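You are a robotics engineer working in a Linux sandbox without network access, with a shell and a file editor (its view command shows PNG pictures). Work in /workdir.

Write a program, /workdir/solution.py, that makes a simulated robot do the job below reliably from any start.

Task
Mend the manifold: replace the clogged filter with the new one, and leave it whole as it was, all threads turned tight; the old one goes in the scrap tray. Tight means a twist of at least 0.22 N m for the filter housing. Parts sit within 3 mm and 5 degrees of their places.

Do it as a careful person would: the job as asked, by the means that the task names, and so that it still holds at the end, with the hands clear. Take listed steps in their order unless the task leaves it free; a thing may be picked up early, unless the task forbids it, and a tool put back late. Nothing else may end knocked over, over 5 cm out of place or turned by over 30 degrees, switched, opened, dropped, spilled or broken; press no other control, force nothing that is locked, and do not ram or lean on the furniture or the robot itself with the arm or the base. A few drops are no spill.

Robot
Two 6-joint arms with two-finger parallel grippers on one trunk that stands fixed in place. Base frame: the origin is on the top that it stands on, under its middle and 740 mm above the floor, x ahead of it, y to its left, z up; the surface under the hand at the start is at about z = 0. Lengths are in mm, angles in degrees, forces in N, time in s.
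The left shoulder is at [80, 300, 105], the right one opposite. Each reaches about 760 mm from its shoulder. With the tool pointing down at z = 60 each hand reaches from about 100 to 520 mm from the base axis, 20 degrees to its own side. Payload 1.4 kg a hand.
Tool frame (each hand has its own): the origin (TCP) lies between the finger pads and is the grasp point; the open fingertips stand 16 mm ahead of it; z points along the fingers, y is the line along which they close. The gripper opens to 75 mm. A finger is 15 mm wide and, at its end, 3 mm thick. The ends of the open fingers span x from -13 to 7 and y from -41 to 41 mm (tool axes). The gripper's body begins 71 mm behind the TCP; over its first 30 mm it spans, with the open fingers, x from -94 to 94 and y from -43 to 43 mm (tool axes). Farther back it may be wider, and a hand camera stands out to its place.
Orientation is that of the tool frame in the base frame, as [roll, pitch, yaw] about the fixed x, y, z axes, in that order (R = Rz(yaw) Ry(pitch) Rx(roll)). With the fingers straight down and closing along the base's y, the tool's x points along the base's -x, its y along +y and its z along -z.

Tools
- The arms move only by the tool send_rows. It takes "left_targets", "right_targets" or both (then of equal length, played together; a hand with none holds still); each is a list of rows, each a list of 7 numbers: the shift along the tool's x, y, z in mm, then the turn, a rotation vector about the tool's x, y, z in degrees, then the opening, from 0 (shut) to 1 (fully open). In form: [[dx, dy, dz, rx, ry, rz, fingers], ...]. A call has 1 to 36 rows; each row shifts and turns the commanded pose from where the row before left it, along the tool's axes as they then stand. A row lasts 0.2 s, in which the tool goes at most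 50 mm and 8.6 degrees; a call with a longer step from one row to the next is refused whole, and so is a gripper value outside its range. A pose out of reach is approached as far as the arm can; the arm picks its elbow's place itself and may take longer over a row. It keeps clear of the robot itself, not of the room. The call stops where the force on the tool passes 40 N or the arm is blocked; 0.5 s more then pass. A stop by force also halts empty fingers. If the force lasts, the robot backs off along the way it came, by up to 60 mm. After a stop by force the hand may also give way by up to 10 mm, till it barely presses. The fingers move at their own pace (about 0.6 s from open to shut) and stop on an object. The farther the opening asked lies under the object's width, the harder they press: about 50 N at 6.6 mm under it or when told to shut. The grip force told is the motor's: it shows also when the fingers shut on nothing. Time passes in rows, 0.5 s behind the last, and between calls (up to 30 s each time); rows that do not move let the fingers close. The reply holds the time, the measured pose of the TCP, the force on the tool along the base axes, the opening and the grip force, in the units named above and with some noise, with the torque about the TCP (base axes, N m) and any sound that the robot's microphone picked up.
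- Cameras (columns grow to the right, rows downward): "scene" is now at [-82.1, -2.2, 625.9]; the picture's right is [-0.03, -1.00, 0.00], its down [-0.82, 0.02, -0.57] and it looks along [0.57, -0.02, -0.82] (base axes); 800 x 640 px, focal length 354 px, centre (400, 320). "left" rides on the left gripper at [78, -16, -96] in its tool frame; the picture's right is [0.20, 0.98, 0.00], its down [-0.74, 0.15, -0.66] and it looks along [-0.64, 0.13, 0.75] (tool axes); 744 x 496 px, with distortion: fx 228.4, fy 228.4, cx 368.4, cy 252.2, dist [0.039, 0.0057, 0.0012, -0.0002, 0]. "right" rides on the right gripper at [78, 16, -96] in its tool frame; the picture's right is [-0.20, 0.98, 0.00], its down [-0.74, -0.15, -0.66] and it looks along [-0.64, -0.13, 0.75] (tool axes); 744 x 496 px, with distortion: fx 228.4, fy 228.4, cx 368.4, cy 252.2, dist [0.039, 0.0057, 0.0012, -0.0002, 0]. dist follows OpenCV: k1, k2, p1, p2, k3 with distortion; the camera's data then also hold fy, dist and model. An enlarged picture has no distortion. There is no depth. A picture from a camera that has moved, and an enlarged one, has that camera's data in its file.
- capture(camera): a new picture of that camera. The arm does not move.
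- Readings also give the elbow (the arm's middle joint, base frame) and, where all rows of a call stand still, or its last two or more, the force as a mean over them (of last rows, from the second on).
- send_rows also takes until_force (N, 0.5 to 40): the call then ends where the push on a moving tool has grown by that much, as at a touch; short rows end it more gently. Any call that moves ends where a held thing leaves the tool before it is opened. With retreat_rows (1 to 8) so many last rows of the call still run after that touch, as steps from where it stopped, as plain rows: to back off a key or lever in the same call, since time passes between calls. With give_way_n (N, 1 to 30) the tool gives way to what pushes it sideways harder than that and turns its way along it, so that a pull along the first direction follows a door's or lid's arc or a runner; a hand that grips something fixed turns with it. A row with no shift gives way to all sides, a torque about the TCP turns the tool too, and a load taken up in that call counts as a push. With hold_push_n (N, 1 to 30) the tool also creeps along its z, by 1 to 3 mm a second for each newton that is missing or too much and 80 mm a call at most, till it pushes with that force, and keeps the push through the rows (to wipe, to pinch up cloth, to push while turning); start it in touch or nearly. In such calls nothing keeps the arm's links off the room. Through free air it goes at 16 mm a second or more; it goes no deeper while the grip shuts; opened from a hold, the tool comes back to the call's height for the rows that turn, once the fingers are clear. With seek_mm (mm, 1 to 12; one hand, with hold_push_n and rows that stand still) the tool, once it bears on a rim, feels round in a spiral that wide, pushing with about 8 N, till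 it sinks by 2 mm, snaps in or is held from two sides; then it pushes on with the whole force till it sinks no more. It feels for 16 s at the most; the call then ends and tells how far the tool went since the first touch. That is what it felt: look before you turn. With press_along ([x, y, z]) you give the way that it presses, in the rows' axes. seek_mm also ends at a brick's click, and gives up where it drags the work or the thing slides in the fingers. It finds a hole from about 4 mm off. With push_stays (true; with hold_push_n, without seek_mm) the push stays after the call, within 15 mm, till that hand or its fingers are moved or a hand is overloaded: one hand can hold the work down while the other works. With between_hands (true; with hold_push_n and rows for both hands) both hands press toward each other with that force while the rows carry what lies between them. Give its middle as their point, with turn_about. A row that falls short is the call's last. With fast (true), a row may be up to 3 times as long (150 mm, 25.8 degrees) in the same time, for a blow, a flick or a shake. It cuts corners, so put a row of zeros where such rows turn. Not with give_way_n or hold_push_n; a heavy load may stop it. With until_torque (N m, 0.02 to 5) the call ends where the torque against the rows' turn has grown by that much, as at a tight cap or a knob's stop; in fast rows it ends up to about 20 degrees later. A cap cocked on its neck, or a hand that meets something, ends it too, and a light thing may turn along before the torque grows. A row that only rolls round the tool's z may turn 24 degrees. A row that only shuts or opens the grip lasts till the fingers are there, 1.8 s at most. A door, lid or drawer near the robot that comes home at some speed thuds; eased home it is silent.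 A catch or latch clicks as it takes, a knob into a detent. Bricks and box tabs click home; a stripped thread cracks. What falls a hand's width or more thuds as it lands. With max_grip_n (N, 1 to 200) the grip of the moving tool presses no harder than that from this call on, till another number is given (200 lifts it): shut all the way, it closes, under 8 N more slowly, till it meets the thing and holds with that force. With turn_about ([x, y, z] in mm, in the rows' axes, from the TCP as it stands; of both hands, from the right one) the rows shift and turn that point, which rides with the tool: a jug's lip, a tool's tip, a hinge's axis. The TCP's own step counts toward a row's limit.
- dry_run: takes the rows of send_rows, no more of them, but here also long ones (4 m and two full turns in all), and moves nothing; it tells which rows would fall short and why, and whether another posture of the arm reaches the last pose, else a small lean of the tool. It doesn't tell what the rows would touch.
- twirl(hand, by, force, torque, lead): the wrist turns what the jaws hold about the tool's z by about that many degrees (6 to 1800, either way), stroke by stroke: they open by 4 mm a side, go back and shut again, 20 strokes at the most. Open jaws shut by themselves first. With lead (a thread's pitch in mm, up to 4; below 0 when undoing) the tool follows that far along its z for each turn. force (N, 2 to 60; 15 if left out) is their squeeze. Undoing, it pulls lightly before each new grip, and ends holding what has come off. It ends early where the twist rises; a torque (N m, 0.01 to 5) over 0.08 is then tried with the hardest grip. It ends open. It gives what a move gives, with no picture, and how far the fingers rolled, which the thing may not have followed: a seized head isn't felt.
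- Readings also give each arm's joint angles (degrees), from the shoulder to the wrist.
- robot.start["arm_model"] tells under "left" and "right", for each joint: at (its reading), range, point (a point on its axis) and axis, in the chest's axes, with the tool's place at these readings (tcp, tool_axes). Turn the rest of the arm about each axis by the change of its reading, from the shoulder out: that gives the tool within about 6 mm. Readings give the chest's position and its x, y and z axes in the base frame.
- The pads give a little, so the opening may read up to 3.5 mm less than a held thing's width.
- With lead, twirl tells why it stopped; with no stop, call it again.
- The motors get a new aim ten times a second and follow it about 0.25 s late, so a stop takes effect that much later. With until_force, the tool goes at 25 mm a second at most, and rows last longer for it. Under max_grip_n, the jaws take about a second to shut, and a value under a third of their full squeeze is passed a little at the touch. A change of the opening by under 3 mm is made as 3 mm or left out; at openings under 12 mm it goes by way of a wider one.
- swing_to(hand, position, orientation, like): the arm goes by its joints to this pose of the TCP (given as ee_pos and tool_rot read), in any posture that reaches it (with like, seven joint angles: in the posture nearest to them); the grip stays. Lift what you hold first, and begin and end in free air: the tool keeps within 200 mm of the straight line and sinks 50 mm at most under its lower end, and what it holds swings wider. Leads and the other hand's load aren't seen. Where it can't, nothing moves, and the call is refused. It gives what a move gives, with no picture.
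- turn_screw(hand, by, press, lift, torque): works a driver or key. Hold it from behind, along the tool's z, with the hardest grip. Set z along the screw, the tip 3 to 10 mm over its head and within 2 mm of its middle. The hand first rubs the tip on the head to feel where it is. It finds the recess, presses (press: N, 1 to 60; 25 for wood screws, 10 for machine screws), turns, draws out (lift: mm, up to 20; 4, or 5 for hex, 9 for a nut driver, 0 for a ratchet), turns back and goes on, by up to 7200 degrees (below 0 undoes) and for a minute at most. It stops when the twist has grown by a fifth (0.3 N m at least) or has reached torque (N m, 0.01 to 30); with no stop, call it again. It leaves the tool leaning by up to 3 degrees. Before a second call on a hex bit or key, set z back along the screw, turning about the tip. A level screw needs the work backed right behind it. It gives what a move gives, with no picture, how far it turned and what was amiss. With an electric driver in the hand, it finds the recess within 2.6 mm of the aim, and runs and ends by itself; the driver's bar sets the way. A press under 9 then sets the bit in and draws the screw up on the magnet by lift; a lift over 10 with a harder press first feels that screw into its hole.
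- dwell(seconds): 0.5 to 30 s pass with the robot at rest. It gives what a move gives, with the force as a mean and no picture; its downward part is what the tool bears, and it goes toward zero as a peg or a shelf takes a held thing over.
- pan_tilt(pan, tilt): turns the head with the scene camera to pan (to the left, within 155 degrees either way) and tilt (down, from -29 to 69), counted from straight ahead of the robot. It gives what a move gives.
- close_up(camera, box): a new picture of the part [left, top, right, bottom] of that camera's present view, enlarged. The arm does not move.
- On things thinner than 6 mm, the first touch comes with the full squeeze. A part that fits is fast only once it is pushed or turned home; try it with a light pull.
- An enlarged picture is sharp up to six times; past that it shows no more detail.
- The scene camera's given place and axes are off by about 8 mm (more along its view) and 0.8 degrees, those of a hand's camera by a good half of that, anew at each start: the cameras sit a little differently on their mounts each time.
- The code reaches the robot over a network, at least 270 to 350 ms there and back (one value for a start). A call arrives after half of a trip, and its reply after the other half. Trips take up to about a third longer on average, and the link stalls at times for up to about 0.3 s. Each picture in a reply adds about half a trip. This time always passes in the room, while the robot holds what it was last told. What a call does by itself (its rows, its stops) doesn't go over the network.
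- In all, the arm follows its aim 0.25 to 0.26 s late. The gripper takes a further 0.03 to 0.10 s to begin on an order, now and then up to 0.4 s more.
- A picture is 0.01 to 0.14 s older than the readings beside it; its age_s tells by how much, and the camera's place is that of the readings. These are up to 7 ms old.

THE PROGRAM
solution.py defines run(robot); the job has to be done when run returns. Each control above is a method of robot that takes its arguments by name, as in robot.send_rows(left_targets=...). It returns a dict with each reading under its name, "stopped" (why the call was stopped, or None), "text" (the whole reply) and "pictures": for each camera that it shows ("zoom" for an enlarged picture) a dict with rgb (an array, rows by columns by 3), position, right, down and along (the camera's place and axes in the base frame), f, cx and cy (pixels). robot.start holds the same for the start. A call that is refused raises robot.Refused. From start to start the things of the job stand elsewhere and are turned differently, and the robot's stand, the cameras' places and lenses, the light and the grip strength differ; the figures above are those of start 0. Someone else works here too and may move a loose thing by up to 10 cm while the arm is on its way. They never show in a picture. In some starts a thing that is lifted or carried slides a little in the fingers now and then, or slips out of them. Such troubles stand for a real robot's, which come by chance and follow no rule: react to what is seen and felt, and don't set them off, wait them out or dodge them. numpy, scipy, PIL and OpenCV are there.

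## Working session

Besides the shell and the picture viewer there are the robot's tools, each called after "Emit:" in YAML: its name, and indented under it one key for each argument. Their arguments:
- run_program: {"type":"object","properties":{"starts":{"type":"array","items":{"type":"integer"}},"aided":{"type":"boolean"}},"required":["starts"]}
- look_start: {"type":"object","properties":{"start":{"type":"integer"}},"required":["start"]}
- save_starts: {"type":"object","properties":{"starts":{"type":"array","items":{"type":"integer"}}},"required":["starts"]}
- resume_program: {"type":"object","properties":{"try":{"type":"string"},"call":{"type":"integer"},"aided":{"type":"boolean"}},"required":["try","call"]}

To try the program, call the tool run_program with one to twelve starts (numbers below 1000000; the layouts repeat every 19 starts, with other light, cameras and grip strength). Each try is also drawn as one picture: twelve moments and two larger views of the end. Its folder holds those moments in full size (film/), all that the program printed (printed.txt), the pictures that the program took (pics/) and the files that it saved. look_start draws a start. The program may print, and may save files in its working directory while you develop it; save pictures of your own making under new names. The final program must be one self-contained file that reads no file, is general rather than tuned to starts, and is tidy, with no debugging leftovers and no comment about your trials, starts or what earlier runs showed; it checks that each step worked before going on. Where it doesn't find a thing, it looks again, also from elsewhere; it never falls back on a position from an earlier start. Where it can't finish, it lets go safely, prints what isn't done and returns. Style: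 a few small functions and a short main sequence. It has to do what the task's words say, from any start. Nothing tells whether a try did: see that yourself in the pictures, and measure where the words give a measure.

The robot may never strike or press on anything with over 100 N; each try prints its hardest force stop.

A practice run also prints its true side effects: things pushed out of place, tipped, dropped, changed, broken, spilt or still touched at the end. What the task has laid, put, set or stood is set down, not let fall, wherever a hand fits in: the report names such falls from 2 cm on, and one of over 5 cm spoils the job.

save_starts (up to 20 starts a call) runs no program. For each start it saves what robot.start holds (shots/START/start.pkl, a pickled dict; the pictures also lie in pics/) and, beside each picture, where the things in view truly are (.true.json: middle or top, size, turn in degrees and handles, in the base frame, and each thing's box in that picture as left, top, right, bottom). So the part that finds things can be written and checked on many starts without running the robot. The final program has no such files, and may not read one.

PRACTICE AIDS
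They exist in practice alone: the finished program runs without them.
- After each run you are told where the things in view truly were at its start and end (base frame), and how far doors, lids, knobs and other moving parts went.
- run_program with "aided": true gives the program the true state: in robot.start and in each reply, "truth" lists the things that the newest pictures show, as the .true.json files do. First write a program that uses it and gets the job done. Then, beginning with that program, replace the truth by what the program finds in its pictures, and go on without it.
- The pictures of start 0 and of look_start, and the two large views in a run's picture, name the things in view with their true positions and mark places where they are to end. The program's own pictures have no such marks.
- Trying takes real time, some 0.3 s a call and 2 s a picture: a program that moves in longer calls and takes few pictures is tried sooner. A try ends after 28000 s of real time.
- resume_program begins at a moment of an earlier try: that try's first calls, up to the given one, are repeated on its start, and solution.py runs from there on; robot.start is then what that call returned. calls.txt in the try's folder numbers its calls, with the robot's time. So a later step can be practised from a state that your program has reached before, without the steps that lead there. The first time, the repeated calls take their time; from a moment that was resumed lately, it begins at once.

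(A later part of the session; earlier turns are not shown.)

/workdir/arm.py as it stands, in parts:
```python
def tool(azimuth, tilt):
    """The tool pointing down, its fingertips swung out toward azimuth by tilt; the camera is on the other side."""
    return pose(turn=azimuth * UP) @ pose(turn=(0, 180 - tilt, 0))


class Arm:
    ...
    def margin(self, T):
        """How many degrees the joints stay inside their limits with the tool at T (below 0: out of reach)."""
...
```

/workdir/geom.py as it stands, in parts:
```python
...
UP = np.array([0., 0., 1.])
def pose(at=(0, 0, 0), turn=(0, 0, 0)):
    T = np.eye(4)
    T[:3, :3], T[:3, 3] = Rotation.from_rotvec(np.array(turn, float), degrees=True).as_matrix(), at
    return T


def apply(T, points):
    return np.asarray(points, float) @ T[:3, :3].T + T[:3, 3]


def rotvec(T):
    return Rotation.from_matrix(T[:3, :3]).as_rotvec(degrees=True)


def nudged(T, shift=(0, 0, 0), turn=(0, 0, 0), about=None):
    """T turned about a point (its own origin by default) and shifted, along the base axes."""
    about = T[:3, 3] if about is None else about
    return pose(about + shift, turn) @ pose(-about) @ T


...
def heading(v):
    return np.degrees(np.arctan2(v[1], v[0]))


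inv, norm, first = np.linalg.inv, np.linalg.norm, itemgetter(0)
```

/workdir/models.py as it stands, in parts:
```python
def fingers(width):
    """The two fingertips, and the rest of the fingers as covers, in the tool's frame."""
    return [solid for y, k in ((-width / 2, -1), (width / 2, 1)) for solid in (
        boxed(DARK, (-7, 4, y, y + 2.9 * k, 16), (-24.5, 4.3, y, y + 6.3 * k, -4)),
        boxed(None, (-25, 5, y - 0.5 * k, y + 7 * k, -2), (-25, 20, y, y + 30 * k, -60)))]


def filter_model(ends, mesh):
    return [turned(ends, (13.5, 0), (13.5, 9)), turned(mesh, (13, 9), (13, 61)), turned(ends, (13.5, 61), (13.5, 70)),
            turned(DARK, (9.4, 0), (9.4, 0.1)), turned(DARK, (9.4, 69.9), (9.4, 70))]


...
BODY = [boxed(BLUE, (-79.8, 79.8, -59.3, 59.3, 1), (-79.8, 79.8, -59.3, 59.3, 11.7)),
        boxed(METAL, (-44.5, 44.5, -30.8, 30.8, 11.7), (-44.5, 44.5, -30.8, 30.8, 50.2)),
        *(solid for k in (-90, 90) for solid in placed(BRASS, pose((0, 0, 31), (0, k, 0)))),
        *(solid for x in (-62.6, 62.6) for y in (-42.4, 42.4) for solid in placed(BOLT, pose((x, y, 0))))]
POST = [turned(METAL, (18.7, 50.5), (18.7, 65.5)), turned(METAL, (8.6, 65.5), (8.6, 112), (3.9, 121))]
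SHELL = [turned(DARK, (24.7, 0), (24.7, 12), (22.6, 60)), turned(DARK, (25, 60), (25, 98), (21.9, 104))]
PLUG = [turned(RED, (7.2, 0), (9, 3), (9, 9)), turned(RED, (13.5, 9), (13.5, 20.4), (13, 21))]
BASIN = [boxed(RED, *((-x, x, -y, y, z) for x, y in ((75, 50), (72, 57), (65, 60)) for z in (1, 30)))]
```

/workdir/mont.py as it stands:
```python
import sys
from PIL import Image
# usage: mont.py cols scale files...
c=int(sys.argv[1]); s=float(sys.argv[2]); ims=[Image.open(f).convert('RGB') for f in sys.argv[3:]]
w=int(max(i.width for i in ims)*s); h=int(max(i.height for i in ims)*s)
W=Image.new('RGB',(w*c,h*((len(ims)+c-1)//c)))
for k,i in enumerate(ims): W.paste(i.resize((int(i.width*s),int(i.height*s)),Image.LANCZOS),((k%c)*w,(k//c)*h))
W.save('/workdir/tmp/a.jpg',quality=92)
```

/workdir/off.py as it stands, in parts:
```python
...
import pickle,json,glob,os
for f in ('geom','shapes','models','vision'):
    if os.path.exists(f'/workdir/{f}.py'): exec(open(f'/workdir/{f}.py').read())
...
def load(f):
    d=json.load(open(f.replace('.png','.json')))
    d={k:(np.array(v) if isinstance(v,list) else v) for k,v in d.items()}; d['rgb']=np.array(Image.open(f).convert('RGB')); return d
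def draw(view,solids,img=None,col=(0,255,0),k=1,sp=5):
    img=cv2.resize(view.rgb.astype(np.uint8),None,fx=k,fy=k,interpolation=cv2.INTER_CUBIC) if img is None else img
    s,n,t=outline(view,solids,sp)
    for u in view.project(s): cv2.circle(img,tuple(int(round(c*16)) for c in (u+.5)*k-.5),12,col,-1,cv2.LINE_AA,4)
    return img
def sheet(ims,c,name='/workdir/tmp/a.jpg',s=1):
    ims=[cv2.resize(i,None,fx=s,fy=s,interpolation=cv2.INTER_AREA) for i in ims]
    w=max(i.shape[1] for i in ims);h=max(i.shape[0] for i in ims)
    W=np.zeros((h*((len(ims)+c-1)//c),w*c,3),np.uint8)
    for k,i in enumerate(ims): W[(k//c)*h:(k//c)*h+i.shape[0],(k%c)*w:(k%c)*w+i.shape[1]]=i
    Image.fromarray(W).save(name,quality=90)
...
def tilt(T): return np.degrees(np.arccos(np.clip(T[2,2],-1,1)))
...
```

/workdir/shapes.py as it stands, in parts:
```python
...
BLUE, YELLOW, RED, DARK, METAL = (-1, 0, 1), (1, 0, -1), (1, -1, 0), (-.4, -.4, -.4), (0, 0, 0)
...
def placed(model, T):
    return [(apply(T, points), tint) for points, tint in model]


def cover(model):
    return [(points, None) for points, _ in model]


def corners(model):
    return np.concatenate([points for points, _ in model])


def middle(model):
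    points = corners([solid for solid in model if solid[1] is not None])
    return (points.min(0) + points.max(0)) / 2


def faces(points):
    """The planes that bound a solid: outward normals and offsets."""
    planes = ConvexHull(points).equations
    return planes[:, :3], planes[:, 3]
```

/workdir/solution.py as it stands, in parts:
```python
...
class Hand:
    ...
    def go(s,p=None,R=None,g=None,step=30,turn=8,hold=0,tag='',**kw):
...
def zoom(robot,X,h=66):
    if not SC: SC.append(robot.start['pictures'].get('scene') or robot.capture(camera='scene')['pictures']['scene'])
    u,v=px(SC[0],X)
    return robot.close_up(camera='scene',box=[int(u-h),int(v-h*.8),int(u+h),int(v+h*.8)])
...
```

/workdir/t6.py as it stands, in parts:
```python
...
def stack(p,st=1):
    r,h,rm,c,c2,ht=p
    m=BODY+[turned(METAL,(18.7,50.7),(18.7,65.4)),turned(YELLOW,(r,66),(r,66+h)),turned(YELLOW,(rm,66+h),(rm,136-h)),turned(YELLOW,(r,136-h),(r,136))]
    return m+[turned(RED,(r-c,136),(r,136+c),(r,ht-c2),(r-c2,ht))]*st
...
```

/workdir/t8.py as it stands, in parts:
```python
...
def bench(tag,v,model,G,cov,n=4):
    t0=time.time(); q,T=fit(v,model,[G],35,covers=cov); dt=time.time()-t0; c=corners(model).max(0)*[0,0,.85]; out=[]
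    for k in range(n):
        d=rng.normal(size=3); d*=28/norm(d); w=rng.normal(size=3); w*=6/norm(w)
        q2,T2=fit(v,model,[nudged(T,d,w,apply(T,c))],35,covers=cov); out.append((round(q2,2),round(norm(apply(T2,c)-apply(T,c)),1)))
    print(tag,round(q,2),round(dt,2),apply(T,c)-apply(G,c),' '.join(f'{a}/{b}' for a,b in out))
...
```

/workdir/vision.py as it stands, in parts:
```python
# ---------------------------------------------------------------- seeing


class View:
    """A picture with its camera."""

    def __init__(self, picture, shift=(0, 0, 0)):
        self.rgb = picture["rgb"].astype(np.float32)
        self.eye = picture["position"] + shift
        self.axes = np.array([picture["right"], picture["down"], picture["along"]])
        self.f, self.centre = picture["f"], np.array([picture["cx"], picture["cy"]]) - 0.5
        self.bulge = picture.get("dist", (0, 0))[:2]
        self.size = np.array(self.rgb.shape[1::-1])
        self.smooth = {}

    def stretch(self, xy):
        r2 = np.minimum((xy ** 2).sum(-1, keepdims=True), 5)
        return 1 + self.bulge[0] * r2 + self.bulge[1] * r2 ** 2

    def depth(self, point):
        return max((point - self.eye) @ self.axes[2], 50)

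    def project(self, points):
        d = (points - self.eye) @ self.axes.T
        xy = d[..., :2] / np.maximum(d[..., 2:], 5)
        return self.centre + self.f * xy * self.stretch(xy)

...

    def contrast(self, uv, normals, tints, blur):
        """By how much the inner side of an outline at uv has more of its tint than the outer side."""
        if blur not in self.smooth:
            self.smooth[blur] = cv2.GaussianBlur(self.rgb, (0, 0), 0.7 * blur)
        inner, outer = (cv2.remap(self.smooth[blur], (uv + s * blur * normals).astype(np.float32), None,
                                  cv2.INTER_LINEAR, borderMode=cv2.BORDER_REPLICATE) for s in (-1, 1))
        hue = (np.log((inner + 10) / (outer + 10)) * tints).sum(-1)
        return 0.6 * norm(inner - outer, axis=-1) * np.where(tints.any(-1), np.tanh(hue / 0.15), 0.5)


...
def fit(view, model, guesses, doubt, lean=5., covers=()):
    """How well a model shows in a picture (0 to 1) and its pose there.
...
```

Emit:
run_program:
  starts: [5]

```text
start 5: the program ran to its end; ended at 29 s after 25 calls; force stops 0; side effects: none; picture: runs/014_start5/film.png
truly, at the start (base frame, mm): sprayer manifold middle [154.0, -64.0, 61.0], turned -65.0 degrees; new filter middle [293.0, -298.0, 44.0], turned 149.0 degrees; filter housing middle [154.0, -64.0, 104.0], turned -65.0 degrees; scrap tray inside top [260.0, 144.0, 4.0], turned -82.0 degrees; sprayer parts board middle [295.0, -353.0, 12.0], turned -97.0 degrees; scrap tray middle [260.0, 144.0, 15.0], turned -82.0 degrees; sprayer leaflet middle [494.0, 22.0, 133.0], turned -87.0 degrees
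truly, at the end (base frame, mm): sprayer manifold middle [154.0, -64.0, 61.0], turned -65.0 degrees; new filter middle [293.0, -298.0, 44.0], turned 149.0 degrees; filter housing middle [154.0, -64.0, 104.0], turned -65.0 degrees; scrap tray inside top [260.0, 144.0, 4.0], turned -82.0 degrees; sprayer parts board middle [295.0, -353.0, 12.0], turned -97.0 degrees; scrap tray middle [260.0, 144.0, 15.0], turned -82.0 degrees; sprayer leaflet middle [494.0, 22.0, 133.0], turned -87.0 degrees
.0 p=[ 237.  -447.5  157.2] dp=[ 0.8  0.3 -2.8] dR=[ 0.1  0.7 -0.7] F=[ 1.1 -0.9  0.5] M=[0.0, -0.01, 0.0] w=74.9 ff=0.0 stop=None []
  hold t=8.2 p=[ 236.6 -447.9  157.3] dp=[ 0.4 -0.1 -2.7] dR=[ 0.1  0.7 -0.7] F=[-0.1  0.9  0.4] M=[-0.03, 0.01, -0.06] w=74.9 ff=0.0 stop=None []
{'position': array([ 183. , -380.1,  247.1]), 'right': array([0.8, 0.6, 0. ]), 'down': array([ 0.4, -0.6,  0.7]), 'along': array([ 0.4, -0.6, -0.7]), 'f': 856.5, 'cx': 366.0, 'cy': 382.7, 'age_s': 0.074}
{'position': array([ 183. , -380.1,  247.2]), 'right': array([0.8, 0.6, 0. ]), 'down': array([ 0.4, -0.6,  0.7]), 'along': array([ 0.4, -0.6, -0.7]), 'f': 228.4, 'cx': 368.4, 'cy': 252.2, 'fy': 228.4, 'dist': array([ 0.,  0.,  0., -0.,  0.]), 'model': 'radial', 'age_s': 0.072}
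hi t=11.6 p=[ 298.4 -200.3  225.3] dp=[-1.6 -0.3 -4.7] dR=[-0.3  1.1  0.5] F=[ 0.8 -0.9 -0.7] M=[0.02, 0.03, 0.04] w=74.9 ff=0.0 stop=None []
  hold t=12.8 p=[ 298.3 -200.1  225.5] dp=[-1.7 -0.1 -4.5] dR=[-0.3  1.1  0.5] F=[-0.3  0.2 -0.5] M=[-0.02, 0.01, 0.06] w=74.9 ff=0.1 stop=None []
side t=14.3 p=[ 301.5 -150.7  182.6] dp=[ 1.5 -0.7  2.6] dR=[-0.6 -1.2  0. ] F=[-0.3  0.8  1.1] M=[-0.09, -0.02, 0.01] w=74.9 ff=0.0 stop=None []
  hold t=15.6 p=[ 301.4 -150.7  182.4] dp=[ 1.4 -0.7  2.4] dR=[-0.7 -1.2  0.1] F=[-0.7  0.9  1.6] M=[-0.03, -0.02, 0.0] w=74.9 ff=0.1 stop=None []
side2 t=18.1 p=[ 299.6 -151.9  175.7] dp=[-0.4 -1.9 -4.3] dR=[-0.5  1.1 -0.3] F=[-0.1  0.6  0. ] M=[-0.05, 0.04, -0.01] w=74.9 ff=0.0 stop=None []
  hold t=19.4 p=[ 299.4 -151.6  175.7] dp=[-0.6 -1.6 -4.3] dR=[-0.5  1.1 -0.2] F=[ 0.1 -0.1 -0.6] M=[-0.06, -0.01, 0.0] w=74.9 ff=0.0 stop=None []
hi t=21.4 p=[ 301.3 -200.1  225.1] dp=[ 1.3 -0.1 -4.9] dR=[-0.3  0.4  0.3] F=[ 0.7 -0.3 -0.9] M=[0.03, -0.07, 0.03] w=74.9 ff=0.0 stop=None []
  hold t=22.7 p=[ 301.4 -199.9  225.7] dp=[ 1.4  0.1 -4.3] dR=[-0.2  0.3  0.4] F=[-0.3 -0.5 -1.3] M=[-0.02, -0.02, 0.02] w=74.9 ff=0.1 stop=None []
park2 t=24.0 p=[231.4 380.6 171.6] dp=[-0.8  0.3  1.6] dR=[-0.2  0.2  0.3] F=[0.3 1.8 0.5] M=[-0.01, 0.01, 0.0] w=74.9 ff=0.1 stop=None []
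  hold t=25.2 p=[231.6 380.1 171.6] dp=[-0.6 -0.2  1.6] dR=[-0.2  0.2  0.2] F=[1.7 0.7 0.1] M=[-0.02, 0.02, 0.0] w=74.9 ff=0.0 stop=None []
park2 t=26.8 p=[ 237.3 -380.   172.4] dp=[5.1 0.3 2.4] dR=[-0.6 -0.8 -0.5] F=[2.2 1.2 0.8] M=[-0.03, -0.01, -0.07] w=74.9 ff=0.1 stop=None []
  hold t=28.1 p=[ 235.1 -382.2  171.9] dp=[ 2.9 -1.9  1.9] dR=[-0.5 -0.6 -0.9] F=[ 0.  -0.4  0.1] M=[-0.01, -0.02, -0.06] w=74.9 ff=0.1 stop=None []
```

```bash
cd /workdir && ls runs/014_start5/pics/*.png; python3 mont.py 2 1 $(ls runs/014_start5/pics/*.png | grep -E 'scene|zoom' | tail -4)
```

```text
runs/014_start5/pics/000_left.png
runs/014_start5/pics/000_right.png
runs/014_start5/pics/000_scene.png
runs/014_start5/pics/004_zoom.png
runs/014_start5/pics/009_zoom.png
runs/014_start5/pics/010_right.png
runs/014_start5/pics/011_scene.png
runs/014_start5/pics/017_zoom.png
runs/014_start5/pics/020_zoom.png
runs/014_start5/pics/029_scene.png
```

View /workdir/tmp/a.jpg

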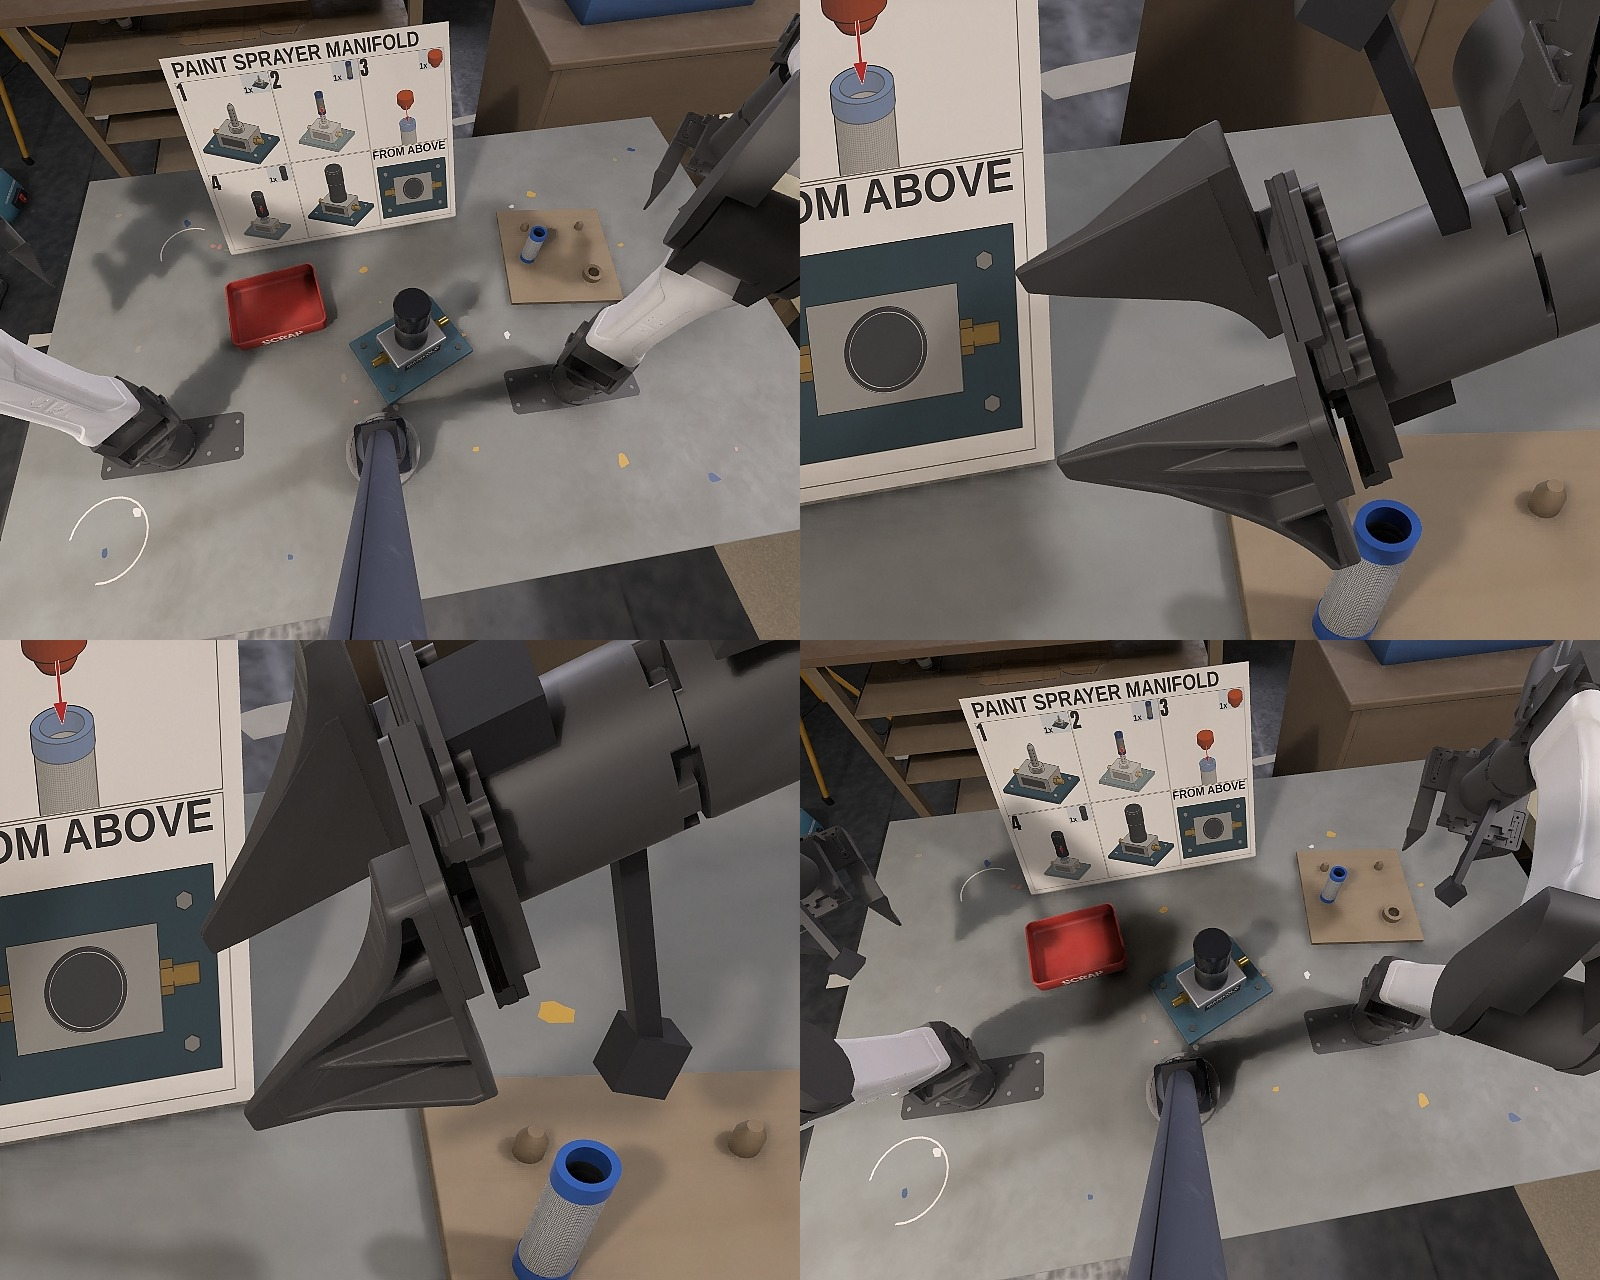

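```bash
cd /workdir
python3 - <<'E'
s=open('/workdir/vision.py').read()
a=s.index('class View'); b=s.index('    def stretch')
s=s[:a]+'''class View:
    """A picture with its camera, which may be moved from its given place."""

    def __init__(self, picture, moved=np.eye(4)):
        self.rgb = picture["rgb"].astype(np.float32)
        self.eye = apply(moved, picture["position"])
        self.axes = np.array([picture["right"], picture["down"], picture["along"]]) @ moved[:3, :3].T
        self.f, self.centre = picture["f"], np.array([picture["cx"], picture["cy"]]) - 0.5
        self.bulge = picture.get("dist", (0, 0))[:2]
        self.size = np.array(self.rgb.shape[1::-1])
        self.smooth = {}

'''+s[b:]
s=s.replace('''    def contrast(self''','''    def box(self, points, margin):
        """The part of the picture, at least a sixth as wide, that holds points with a margin (mm) around them."""
        uv = self.project(points).clip(0, self.size)
        span = np.ptp(uv, axis=0) + 2 * margin * self.f / self.depth(points.mean(0))
        size = self.size * np.clip((span / self.size).max(), 1 / 6, 1)
        corner = ((uv.min(0) + uv.max(0) - size) / 2).clip(0, self.size - size)
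        return [int(c) for c in (*corner, *(corner + size))]

    def hues(self, height=0.):
        """The table seen from above, at a height: red and blue against green, and brightness, less the bare table's."""
        uv = self.project(TABLE + height * UP).astype(np.float32)
        red, green, blue = np.moveaxis(np.log(10 + cv2.remap(self.rgb, uv, None, cv2.INTER_LINEAR)), -1, 0)
        hues = np.stack([red - green, blue - green, green], -1)
        shown = ((uv > 1) & (uv < self.size - 2)).all(-1)
        inner = shown & (np.abs(TABLE[..., :2] - (250, 0)) < (200, 400)).all(-1)
        return np.where(shown[..., None], hues - np.median(hues[inner], 0), 5)

    def contrast(self''')
s=s.replace('''# ---------------------------------------------------------------- seeing

''','''# ---------------------------------------------------------------- seeing

CELL = 4.
TABLE = np.moveaxis(np.mgrid[-40:620:CELL, -640:640:CELL, 0:1][..., 0], 0, -1)

''')
open('/workdir/vision.py','w').write(s)
E
cat > things.py <<'E'

# ---------------------------------------------------------------- the things


class Mishap(Exception):
    """A step did not go as meant; it may be tried again after a new look."""


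class Stuck(Exception):
    """The job cannot be finished."""


class Thing:
    """Something on the table: its model, its hue (as in View.hues), the size of that colour, and its last seen pose."""

    def __init__(self, name, model, hue, size):
        self.name, self.model, self.hue, self.size, self.pose = name, model, np.array(hue), size, None

    def rests(self):
        return [pose(turn=yaw * UP) for yaw in range(0, 180, 15)]

    def rest_at(self, spot, attitude):
        """The pose with the given attitude, its middle over spot and its lowest point at spot's height."""
        points = corners(placed(self.model, attitude))
        return pose(spot - [*apply(attitude, middle(self.model))[:2], points[:, 2].min()]) @ attitude


class Part(Thing):
    """A round part, its foot at its origin, that belongs on the manifold.

    seat: the height of its foot there; stops: heights at which it is lined up on its way down;
    hold, bite: the height on its axis that is gripped, and how far ahead of the TCP; squeeze: the grip in N.
    """

    def __init__(self, name, model, hue, size, seat, stops, hold, bite, squeeze):
        super().__init__(name, model, hue, size)
        self.seat, self.stops, self.hold, self.bite, self.squeeze = seat, stops, hold, bite, squeeze
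        self.width, self.length = np.ptp(corners(model), axis=0)[1:]

    def rests(self):
        lying = [pose(turn=yaw * UP) @ pose(turn=(0, 90, 0)) for yaw in range(0, 360, 20)]
        return [pose(), pose(turn=(0, 180, 0))] + lying


class Manifold(Thing):
    """The manifold with the parts that sit on it."""

    def __init__(self, *stack):
        super().__init__("manifold", None, (-0.24, 0.13, -0.6), 110)
        self.carry(stack)

    def carry(self, stack):
        self.stack = list(stack)
        self.model = BODY + POST + [solid for part in stack for solid in placed(part.model, pose(part.seat * UP))]
E
cat > hand.py <<'E'


class Hand(Arm):
    """An arm with its gripper and camera. Its poses are in the frame of its own readings."""

    def __init__(self, robot, side):
        super().__init__(robot.start, side)
        self.robot, self.side, self.opening, self.held, self.grip = robot, side, 1., None, None
        self.read(robot.start)
        self.aim, self.first_pose, self.camera = self.pose, self.pose, robot.start["pictures"][side]
        self.lens_shift, self.lens_quality, self.offset = np.zeros(3), 0, np.zeros(3)
        outward = 25 if side == "left" else -25
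        self.home = pose(self.base + apply(pose(turn=outward * UP), (200, 0, 160))) @ tool(outward, 10)

    def read(self, reply):
        self.pose = pose(reply[f"{self.side}_ee_pos"])
        self.pose[:3, :3] = Rotation.from_euler("xyz", reply[f"{self.side}_tool_rot"], degrees=True).as_matrix()
        self.width, self.twist = reply[f"{self.side}_gripper_width"], reply[f"{self.side}_moment"][2]

    def finish(self, reply, aim):
        """Takes in the reply to a move; tells whether it ran to its end."""
        self.read(reply)
        short = reply["stopped"] or "out of reach" in reply["text"]
        self.aim = self.pose if short else aim
        if self.held and self.width < self.held.width - 8:
            part, self.held = self.held, None
            raise Mishap(f"the {part.name} slipped out of the fingers")
        return not short

    def move(self, aim, pace=25., **options):
        """Takes the commanded pose straight to aim, by at most pace (mm, or thirds of a degree) a row."""
        shift, turn = aim[:3, 3] - self.aim[:3, 3], rotvec(inv(self.aim) @ aim)
        count = min(36, 1 + int(max(norm(shift), 3 * norm(turn)) / pace))
        rows = [[*(shift @ (self.aim @ pose(turn=turn * i / count))[:3, :3] / count), *(turn / count), self.opening]
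                for i in range(count)]
        return self.finish(self.robot.send_rows(**{f"{self.side}_targets": np.array(rows).tolist()}, **options), aim)

    def shift(self, by, pace=20.):
        return self.move(nudged(self.aim, by), pace)

    def reach(self, T, within=1., pace=20.):
        """Brings the measured pose to T, making up for sag and friction."""
        for _ in range(3):
            shift, turn = T[:3, 3] - self.pose[:3, 3], rotvec(T @ inv(self.pose))
            if max(norm(shift), norm(turn)) < within:
                return
            if not self.move(nudged(self.aim, shift, turn), pace):
                raise Mishap(f"the {self.side} hand was held up")

    def travel(self, T):
        """Swings through free air to T."""
        angles = Rotation.from_matrix(T[:3, :3]).as_euler("xyz", degrees=True)
        if not self.finish(self.robot.swing_to(hand=self.side, position=T[:3, 3].tolist(), orientation=angles.tolist()), T):
            raise Mishap(f"the {self.side} hand was held up")

    def open(self, width=75.):
        self.held, self.opening = None, min(width / 75, 1)
        self.move(self.aim)

    def shut_on(self, part):
        self.opening = 0.
        self.move(self.aim, max_grip_n=part.squeeze)
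        if not -6 < self.width - part.width < 3:
            raise Mishap(f"the fingers missed the {part.name}")
        self.held = part

    def touch_down(self, depth):
        """Goes down in steps, by depth at most, till the hand stays behind its command."""
        lag = self.pose[2, 3] - self.aim[2, 3]
        for _ in range(int(depth / 4)):
            if not self.shift(-4 * UP) or self.pose[2, 3] - self.aim[2, 3] > lag + 5:
                return self.shift(3 * UP)
        raise Mishap("nothing bore the part where it was to be set down")

    def view(self, points, margin):
        """An enlarged picture of points from this hand's camera; the hand's pose is renewed with it."""
        now = self.pose @ pose(-self.lens_shift) @ inv(self.first_pose)
        box = View(self.camera, now).box(points, margin)
        picture = self.robot.close_up(camera=self.side, box=box)["pictures"]["zoom"]
        self.pose = camera_pose(picture) @ inv(camera_pose(self.camera)) @ self.first_pose
        return View(picture, pose(-self.pose[:3, :3] @ self.lens_shift))

    def covers(self):
        return placed(cover(fingers(self.width + 2 * bool(self.held))), self.pose)

    def calibrate(self):
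        """Finds how far the camera sits off its given place, from where it sees the fingertips."""
        model = fingers(self.width)
        view = self.view(apply(self.pose, corners(model[::2])), 15)
        quality, T = fit(view, model, [self.pose], 18, lean=0.1)
        if quality > self.lens_quality:
            self.lens_quality, self.lens_shift = quality, self.lens_shift + (inv(self.pose) @ T)[:3, 3]

    def see(self, thing, guess, doubt):
        """The pose of a thing that is expected near guess."""
        view = self.view(apply(guess, corners(thing.model)), doubt + 5)
        quality, T = fit(view, thing.model, [guess], doubt, covers=self.covers())
        if quality < SURE:
            raise Mishap(f"the {thing.name} is not where it was")
        return T

    def see_held(self, view=None):
        """Renews the pose of the held part in the fingers."""
        part = self.held
        view = view or self.view(apply(self.pose @ self.grip, corners(part.model)), 15)
        for doubt in (5, 15):
            quality, T = fit(view, part.model, [self.pose @ self.grip], doubt, doubt, self.covers())
            if quality > SURE:
                self.grip = squared(inv(self.pose) @ T)
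                return
        raise Mishap(f"the {part.name} sits badly in the fingers")
E
cat >> geom.py <<'E'


def camera_pose(picture):
    T = pose(picture["position"])
    T[:3, :3] = Rotation.from_matrix(np.transpose([picture[key] for key in ("right", "down", "along")])).as_matrix()
    return T


def squared(grip):
    """A round part's pose in the tool's frame, spun about its axis so that its y is nearest the tool's."""
    return grip @ pose(turn=(heading(grip[1, :3]) - 90) * UP)
E
cat > bench.py <<'E'

# ---------------------------------------------------------------- the bench: finding things and making room

SURE = 0.45


def blobs(view, thing):
    """Places on the table that have a thing's colour and size, the likeliest first."""
    height = min(thing.size / 2, 12)
    spread = max(0.45 * norm(thing.hue[:2]), 0.08)
    like = np.exp(-(((view.hues(height) - thing.hue) / (spread, spread, 0.7)) ** 2).sum(-1))
    near, around = (cv2.GaussianBlur(like, (0, 0), k * thing.size / CELL) for k in (0.3, 0.9))
    score = near - around
    peaks = (score == maximum_filter(score, int(1.5 * max(thing.size, 30) / CELL))) & (score > 0.03)
    return TABLE[peaks][np.argsort(-score[peaks])[:6]] + height * UP


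class Bench:
    """The robot and the things of the job."""

    def __init__(self, robot):
        self.robot, self.hands = robot, [Hand(robot, "left"), Hand(robot, "right")]
        self.housing = Part("housing", SHELL, (-0.03, 0.07, -1.1), 55, 52, (160, 76), 72, 0, 40)
        self.stopper = Part("stopper", PLUG, (0.75, -0.65, -0.3), 26, 127, (150, 140), 20, 9, 20)
        self.old = Part("old filter", filter_model(YELLOW, YELLOW), (0.09, -0.24, -0.25), 34, 66, (128,), 56, 5, 20)
        self.new = Part("new filter", filter_model(BLUE, None), (-0.22, 0.42, -0.1), 20, 66, (128,), 56, 5, 20)
        self.manifold = Manifold(self.old, self.stopper, self.housing)
        self.tray = Thing("scrap tray", BASIN, (0.94, -0.07, -0.6), 130)
        self.scene = None

    def solids(self, *but):
        """All that is known to be on the table, but for some things."""
        things = {self.manifold, self.tray, self.housing, self.stopper, self.old, self.new} - {*but, *self.manifold.stack}
        return [solid for thing in things if thing.pose is not None for solid in placed(thing.model, thing.pose)]

    def rise(self, hand):
        """Lifts a hand, and what it holds, over everything on its way."""
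        height = max(0, 190 - hand.pose[2, 3])
        while height > 10 and hand.margin(nudged(hand.pose, height * UP)) < 3:
            height -= 10
        if height > 10:
            hand.shift(height * UP)

    def park(self, *hands):
        for hand in hands:
            if norm(hand.aim - hand.home) > 1:
                self.rise(hand)
                hand.travel(hand.home)

    def views(self):
        """Pictures of the table, each with its camera's name: from the head first, then from the hands."""
        self.park(*self.hands)
        self.scene = View(self.robot.capture(camera="scene")["pictures"]["scene"])
        yield "scene", self.scene

    def find(self, thing):
        """Looks for a thing all over the table."""
        for camera, view in self.views():
            best = 0, None
            for spot in blobs(view, thing):
                guesses = [thing.rest_at(spot * (1, 1, 0), rest) for rest in thing.rests()]
                points = np.concatenate([apply(T, corners(thing.model)) for T in guesses])
                zoom = View(self.robot.close_up(camera=camera, box=view.box(points, 30))["pictures"]["zoom"])
                best = max(best, fit(zoom, thing.model, guesses, 42, lean=10), key=first)
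                if best[0] > SURE + 0.15:
                    break
            if best[0] > SURE:
                thing.pose = best[1]
                return
        raise Stuck(f"the {thing.name} is not to be seen")

    def free_spot(self, hands, part):
        """A bare place on the table, easy to reach for these hands and clear of the other things."""
        hues = cv2.medianBlur(self.scene.hues().astype(np.float32), 5)
        bare = (norm(hues[..., :2], axis=-1) < 0.09) & (np.abs(hues[..., 2] + 0.25) < 0.75)
        for points, _ in self.solids(part):
            cells = (points[:, 1::-1] - TABLE[0, 0, 1::-1]) / CELL
            bare &= cv2.fillConvexPoly(np.ones(bare.shape, np.uint8), cv2.convexHull(cells.astype(np.int32)), 0) > 0
        score = np.minimum(CELL * distance_transform_edt(bare), 75)
        score -= 0.05 * norm(TABLE - self.manifold.pose[:3, 3], axis=-1) + np.maximum(TABLE[..., 0] - 330, 0)
        for hand in hands:
            score -= 0.5 * np.maximum(np.abs(norm(TABLE - hand.base, axis=-1) - 300) - 70, 0) + np.maximum(150 - TABLE[..., 0], 0)
        return TABLE.reshape(-1, 3)[score.argmax()]
E
cat > job.py <<'E'

# ---------------------------------------------------------------- planning grips


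def ease(hand, T, rise, width, solids):
    """Above 0 if the tool can stand at T and higher by rise, clear of solids; the larger the better."""
    y = width / 2
    hull = apply(T, [(x, k * side, z) for k in (-1, 1) for xs, side, z in (
        ((-7, 4), y + 3, 16), ((-18, 12), y + 8, -10), ((-30, 0, 30), y + 15, -35), ((-42, 0, 42), y + 25, -58),
        ((-42, 60, 94), 35, -80), ((-42, 94), 35, -115), ((-45, 45), 45, -160), ((-45, 45), 45, -210)) for x in xs])
    room = min([hull[:, 2].min() + 15, 30] + [(hull @ normals.T + offsets).max(1).min() for normals, offsets in solids])
    if room < 3:
        return room - 100
    joints = min(hand.margin(T), hand.margin(nudged(T, rise * UP)), 30)
    return min(room, 2 * joints) - 3 + 0.02 * (room + joints) - 0.004 * norm(rotvec(T @ inv(tool(heading(T[:3, 3] - hand.base), 30))))


def grips(bench, hand, part):
    """Tool poses that can take a part where it rests, the easiest first."""
    axis = part.pose[:3, 2]
    ways = [(azimuth, 30) for azimuth in range(0, 360, 10)] if abs(axis[2]) > 0.7 else [
        (heading(axis) + end, tilt) for end in (0, 180) for tilt in (30, 15, 0)]
    floor = corners(placed(part.model, part.pose))[:, 2].min()
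    solids, found = [faces(points) for points, _ in bench.solids(part)], []
    for way in ways:
        T = pose(apply(part.pose, part.hold * UP)) @ tool(*way) @ pose((2, 0, -part.bite))
        T = nudged(T, max(0, floor + 3.5 - apply(T, [(-7, 0, 16), (4, 0, 16)])[:, 2].min()) * UP)
        found.append((ease(hand, T, 60, part.width + 26, solids), T))
    return [T for score, T in sorted(found, key=first, reverse=True) if score > 0]


def stances(hand, part, grip, goal, solids):
    """Poses at a goal (spot, leans, rise) in which a hand can leave a part with this grip, the easiest first."""
    spot, leans, rise = goal
    solids, found = [faces(points) for points, _ in solids], []
    for lean in leans:
        for azimuth in range(0, 360, 8):
            T = part.rest_at(spot, pose(turn=azimuth * UP) @ pose(turn=(0, lean, 0)))
            found.append((ease(hand, T @ inv(grip), rise, part.width + 16, solids), T))
    return [T for score, T in sorted(found, key=first, reverse=True) if score > 0]


# ---------------------------------------------------------------- taking and leaving parts


def close_in(bench, hand, part, G):
    """Brings the open fingers round a part by sight, to the pose G that was planned for it. Gives the pose reached."""
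    mounted = part in bench.manifold.stack
    thing = bench.manifold if mounted else part
    relative, T = inv(thing.pose) @ G, nudged(thing.pose, hand.offset * mounted)
    over = corners(placed(part.model, part.pose))[:, 2].max() + 50 - G[2, 3]
    bench.park(*(other for other in bench.hands if other is not hand))
    bench.rise(hand)
    hand.travel(nudged(T @ relative, max(over, min(190 - G[2, 3], 110)) * UP))
    hand.open(part.width + 30)
    for rise, doubt in ((over, 35), (over - 28, 12), (0, 6)):
        hand.reach(nudged(T @ relative, rise * UP), within=4 if rise else 1.5)
        T = hand.see(thing, T, doubt)
    hand.reach(T @ relative)
    if mounted:
        hand.offset = apply(T, 130 * UP) - apply(thing.pose, 130 * UP)
    hand.grip = squared(inv(hand.pose) @ T @ inv(thing.pose) @ part.pose)
    return T @ relative


def lift_off(bench, hand, part):
    """Draws a gripped part straight up off the manifold."""
    start, height = hand.pose, part.stops[0] - part.seat
    for rise in np.linspace(0, height, 2 + int(height / 40))[1:]:
        hand.reach(nudged(start, rise * UP), within=3, pace=12)
    bench.manifold.carry(other for other in bench.manifold.stack[:] if other is not part)


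def set_down(bench, hand, T):
    """Sets the held part down at the pose T, by touch, and lets go."""
    part, G = hand.held, T @ inv(hand.grip)
    high = max(hand.pose[2, 3], G[2, 3] + 70) - G[2, 3]
    while high > 70 and hand.margin(nudged(G, high * UP)) < 3:
        high -= 10
    hand.travel(nudged(G, high * UP))
    hand.see_held()
    G = T @ inv(hand.grip)
    hand.reach(nudged(G, 50 * UP), within=3)
    hand.shift(-24 * UP)
    hand.touch_down(60)
    part.pose = hand.pose @ hand.grip
    hand.open(part.width + 20)
    hand.shift(45 * UP)
E
cat > build.sh <<'E'
#!/bin/bash
cd /workdir
P="head.py geom.py shapes.py models.py vision.py things.py arm.py hand.py bench.py job.py main.py"
if [ "$1" = final ]; then cat $P > solution.py; else cat $P dev.py $2 > solution.py; fi
python3 -m py_compile solution.py && wc -l solution.py
E
chmod +x build.sh
python3 - <<'E'
g=open('/workdir/geom.py').read(); i=g.index('# -----')
open('/workdir/geom.py','w').write('\n'+g[i:])
open('/workdir/head.py','w').write('''"""Changes the manifold's filter: housing off, stopper and old filter out, new filter and stopper in, housing on."""
from operator import itemgetter

import cv2
import numpy as np
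from scipy.ndimage import distance_transform_edt, maximum_filter
from scipy.optimize import least_squares
from scipy.spatial import ConvexHull
from scipy.spatial.transform import Rotation
''')
s=open('/workdir/off.py').read().replace("for f in ('geom','shapes','models','vision'):","for f in ('head','geom','shapes','models','vision','things','arm','hand','bench','job'):")
open('/workdir/off.py','w').write(s)
E
cat > t11.py <<'E'
from off import *
import time
class Fake:
    def __init__(s,n): s.start=pickle.load(open(f'shots/{n}/start.pkl','rb'))
    def capture(s,camera): return dict(pictures={camera:s.start['pictures'][camera]})
    def close_up(s,camera,box):
        p=dict(s.start['pictures'][camera]); l,t,r,b=box; k=p['rgb'].shape[1]/(r-l)
        p['rgb']=cv2.resize(p['rgb'][t:b,l:r],None,fx=k,fy=k,interpolation=cv2.INTER_CUBIC); p['f']*=k; p['cx']=(p['cx']-l)*k; p['cy']=(p['cy']-t)*k; s.n+=1
        return dict(pictures=dict(zoom=p))
Bench.park=lambda *a:None
ims=[]
for n in range(19):
    r=Fake(n); B=Bench(r); tr={t['name']:t for t in json.load(open(f'shots/{n}/pics/000_scene.true.json'))['things']}; o=f'{n}'
    for th,name in ((B.manifold,'sprayer manifold'),(B.tray,'scrap tray'),(B.new,'new filter')):
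        r.n=0; t0=time.time()
        try: B.find(th); c=middle(th.model); c[2]=61 if th is B.manifold else c[2]; o+=f" | {r.n} {time.time()-t0:.1f}s {(apply(th.pose,c)-tr[name]['centre']).round()} tilt {tilt(th.pose):.0f}"
        except Stuck as e: o+=f' | {e}'
    a=B.free_spot(B.hands[:1],B.housing); B.housing.pose=pose(a); B.manifold.carry([]); b=B.free_spot(B.hands[1:],B.stopper); print(o,a,b)
    im=draw(B.scene,B.solids()+placed(PLUG,pose(b)),sp=2); ims.append(im[180:500,130:700])
sheet(ims,4,s=.85)
E
python3 t11.py
```

```text
Traceback (most recent call last):
  File "/workdir/t11.py", line 18, in <module>
    a=B.free_spot(B.hands[:1],B.housing); B.housing.pose=pose(a); B.manifold.carry([]); b=B.free_spot(B.hands[1:],B.stopper); print(o,a,b)
  File "<string>", line 80, in free_spot
TypeError: 'NoneType' object is not subscriptable
```

View /workdir/tmp/a.jpg

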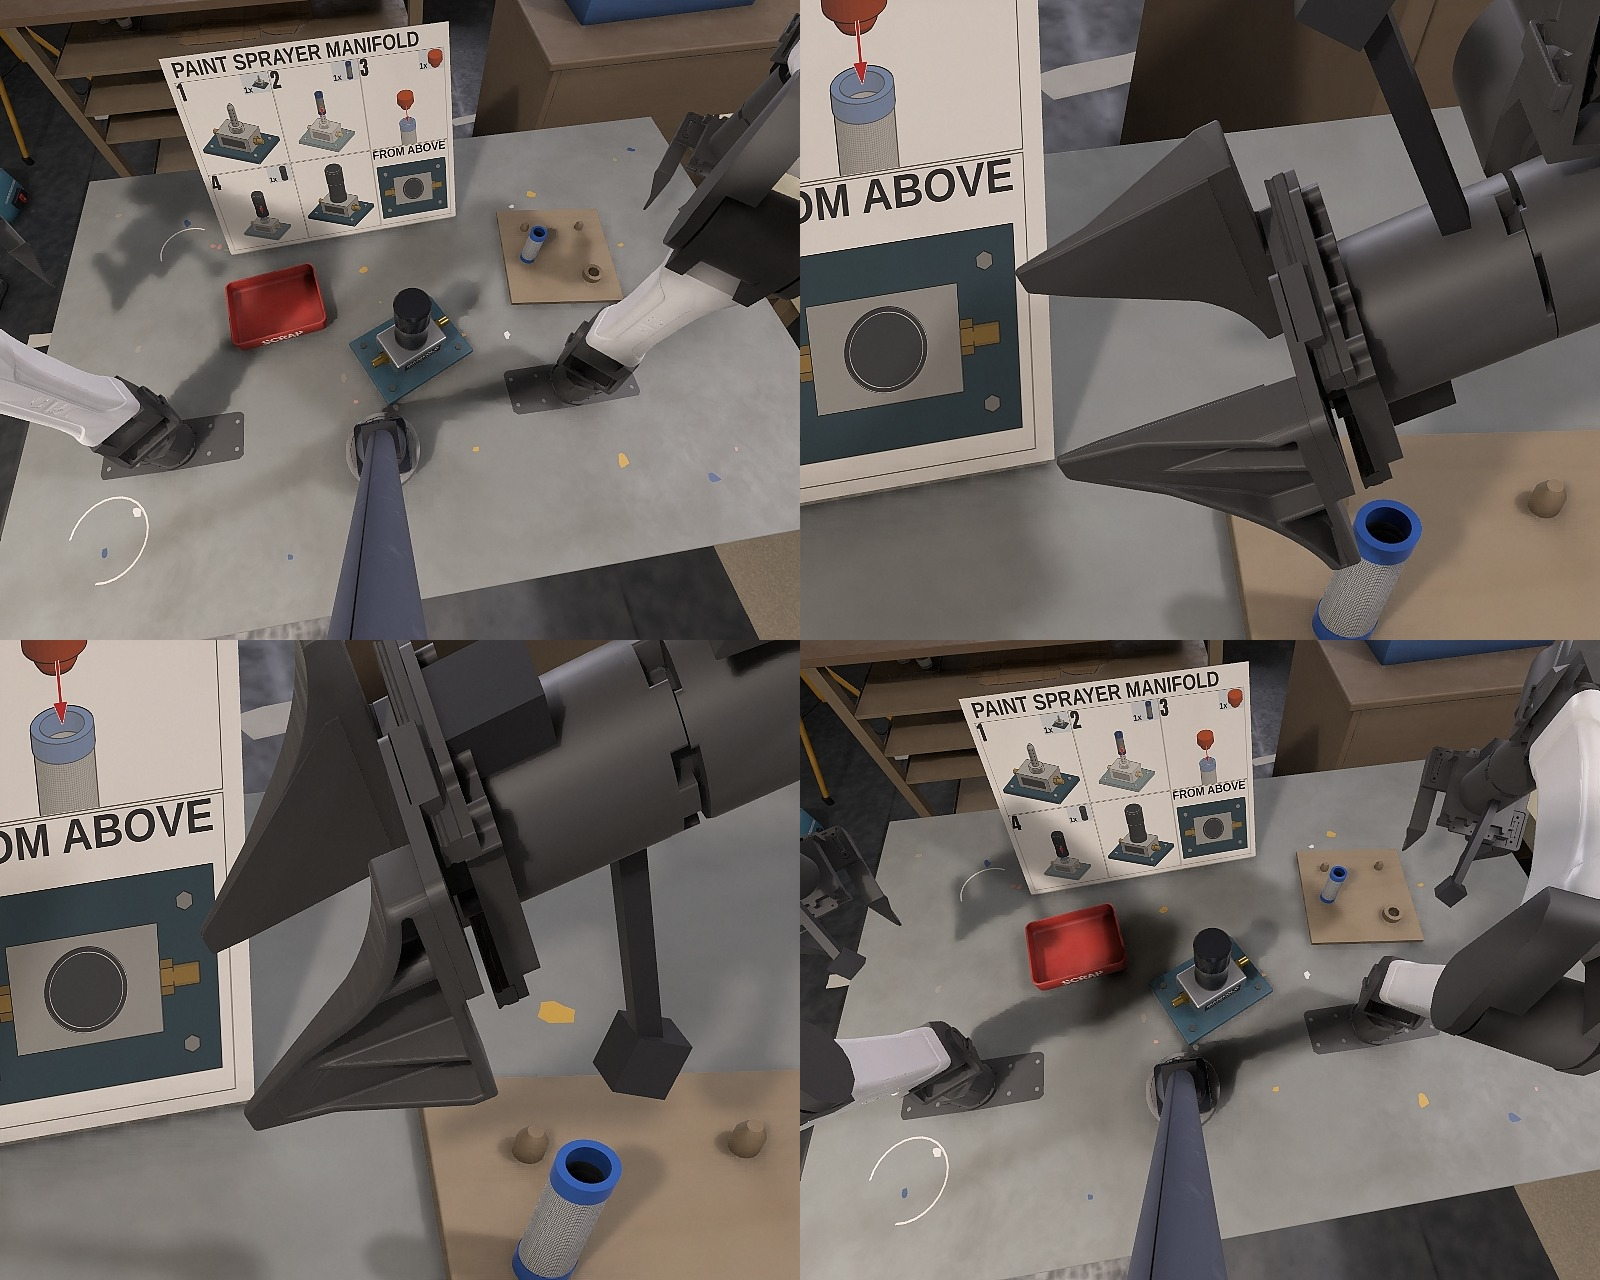

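```bash
cd /workdir && sed -i "s|k=p\['rgb'\].shape\[1\]/(r-l)|k=1|" t11.py && python3 t11.py
```

```text
0 | 1 1.4s [17.  2. -5.] tilt 0 | 1 0.4s [15.  4. -6.] tilt 4 | 1 0.3s [ 30.  -5. -25.] tilt 2 [152. -36.   0.] [152.  64.   0.]
1 | 1 1.4s [-3. -1. -2.] tilt 2 | 1 0.4s [  6.   0. -17.] tilt 8 | 1 0.4s [  8. -10. -23.] tilt 3 [152. -28.   0.] [ 200. -120.    0.]
2 | 1 1.2s [14. 12. -7.] tilt 1 | 1 0.3s [ 23.  20. -22.] tilt 1 | 1 0.3s [ 24.   3. -27.] tilt 2 [212.  24.   0.] [148. -56.   0.]
3 | 1 1.3s [10.  0. -8.] tilt 1 | 1 0.3s [ 12.   3. -15.] tilt 3 | 1 0.3s [ 21.  -7. -21.] tilt 179 [196. -28.   0.] [ 216. -128.    0.]
4 | 1 1.4s [ 5. -6. 11.] tilt 0 | 1 0.4s [ 25.   2. -11.] tilt 5 | 1 0.4s [ 11. -19. -19.] tilt 178 [148.  88.   0.] [ 240. -128.    0.]
5 | 1 2.2s [ 1. -3.  2.] tilt 1 | 1 0.3s [ 5. -2. -5.] tilt 2 | 2 0.8s [ 12. -14. -16.] tilt 2 [292. 308.   0.] [ 280. -184.    0.]
6 | 1 1.3s [14. -8.  0.] tilt 1 | 1 0.4s [ 20.  -3. -12.] tilt 2 | 1 0.5s [ 31. -21. -22.] tilt 2 [232.  96.   0.] [ 216. -112.    0.]
7 | 1 2.5s [  8.  -5. -12.] tilt 0 | 1 0.3s [ 6. -5. -5.] tilt 7 | 1 0.4s [ 12.  -9. -21.] tilt 0 [260. 168.   0.] [316. -32.   0.]
8 | 1 2.4s [  2. -11.  -0.] tilt 1 | 1 0.4s [ 11. -10. -11.] tilt 3 | 1 0.5s [ -7. -12.   9.] tilt 90 [268. 112.   0.] [ 296. -128.    0.]
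9 | 1 1.6s [-2.  6. -1.] tilt 1 | 1 0.3s [  2.  12. -10.] tilt 3 | 1 0.3s [ 16.  -4. -23.] tilt 3 [152. -60.   0.] [ 280. -380.    0.]
10 | 1 1.2s [ 1.  6. -8.] tilt 2 | 1 0.3s [  2.  12. -14.] tilt 3 | 1 0.4s [ 11.  -2. -24.] tilt 3 [200. 108.   0.] [ 220. -100.    0.]
11 | 1 1.3s [ 3. -5.  6.] tilt 1 | 1 0.4s [ 14.   1. -16.] tilt 1 | 1 0.4s [ 25. -22. -22.] tilt 178 [284. 364.   0.] [ 248. -168.    0.]
12 | 1 1.5s [-9.  1.  0.] tilt 1 | 1 0.3s [  2.   7. -10.] tilt 1 | 1 0.3s [-17.  -0.   5.] tilt 179 [228. 148.   0.] [ 320. -148.    0.]
13 | 1 1.3s [-10. -11.   4.] tilt 1 | 1 0.4s [-8. -7. -1.] tilt 2 | 1 0.4s [ 11. -25. -25.] tilt 176 [164. -52.   0.] [172.  48.   0.]
14 | 1 1.4s [ -1.  -7. -13.] tilt 2 | 1 0.3s [  3.  -4. -24.] tilt 4 | 1 0.4s [  5. -14. -24.] tilt 179 [328. 384.   0.] [ 276. -380.    0.]
15 | 1 2.4s [  3.  12. -15.] tilt 2 | 1 0.3s [ 12.  18. -23.] tilt 3 | 1 0.3s [  7.   7. -28.] tilt 1 [196.  84.   0.] [ 328. -156.    0.]
16 | 1 1.2s [-12. -14.  -5.] tilt 3 | 1 0.3s [ -4.  -8. -25.] tilt 0 | 1 0.4s [-22. -12.   3.] tilt 92 [328. 360.   0.] [148. -88.   0.]
17 | 1 1.4s [13. -1. -3.] tilt 1 | 1 0.3s [ 16.   2. -21.] tilt 1 | 1 0.3s [ 33.  -9. -27.] tilt 1 [156.  12.   0.] [148. -84.   0.]
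18 | 1 1.4s [ 4. 10. -4.] tilt 1 | 1 0.4s [ 15.  21. -22.] tilt 2 | 1 0.4s [ 13.   4. -22.] tilt 179 [324. 168.   0.] [ 328. -100.    0.]
```

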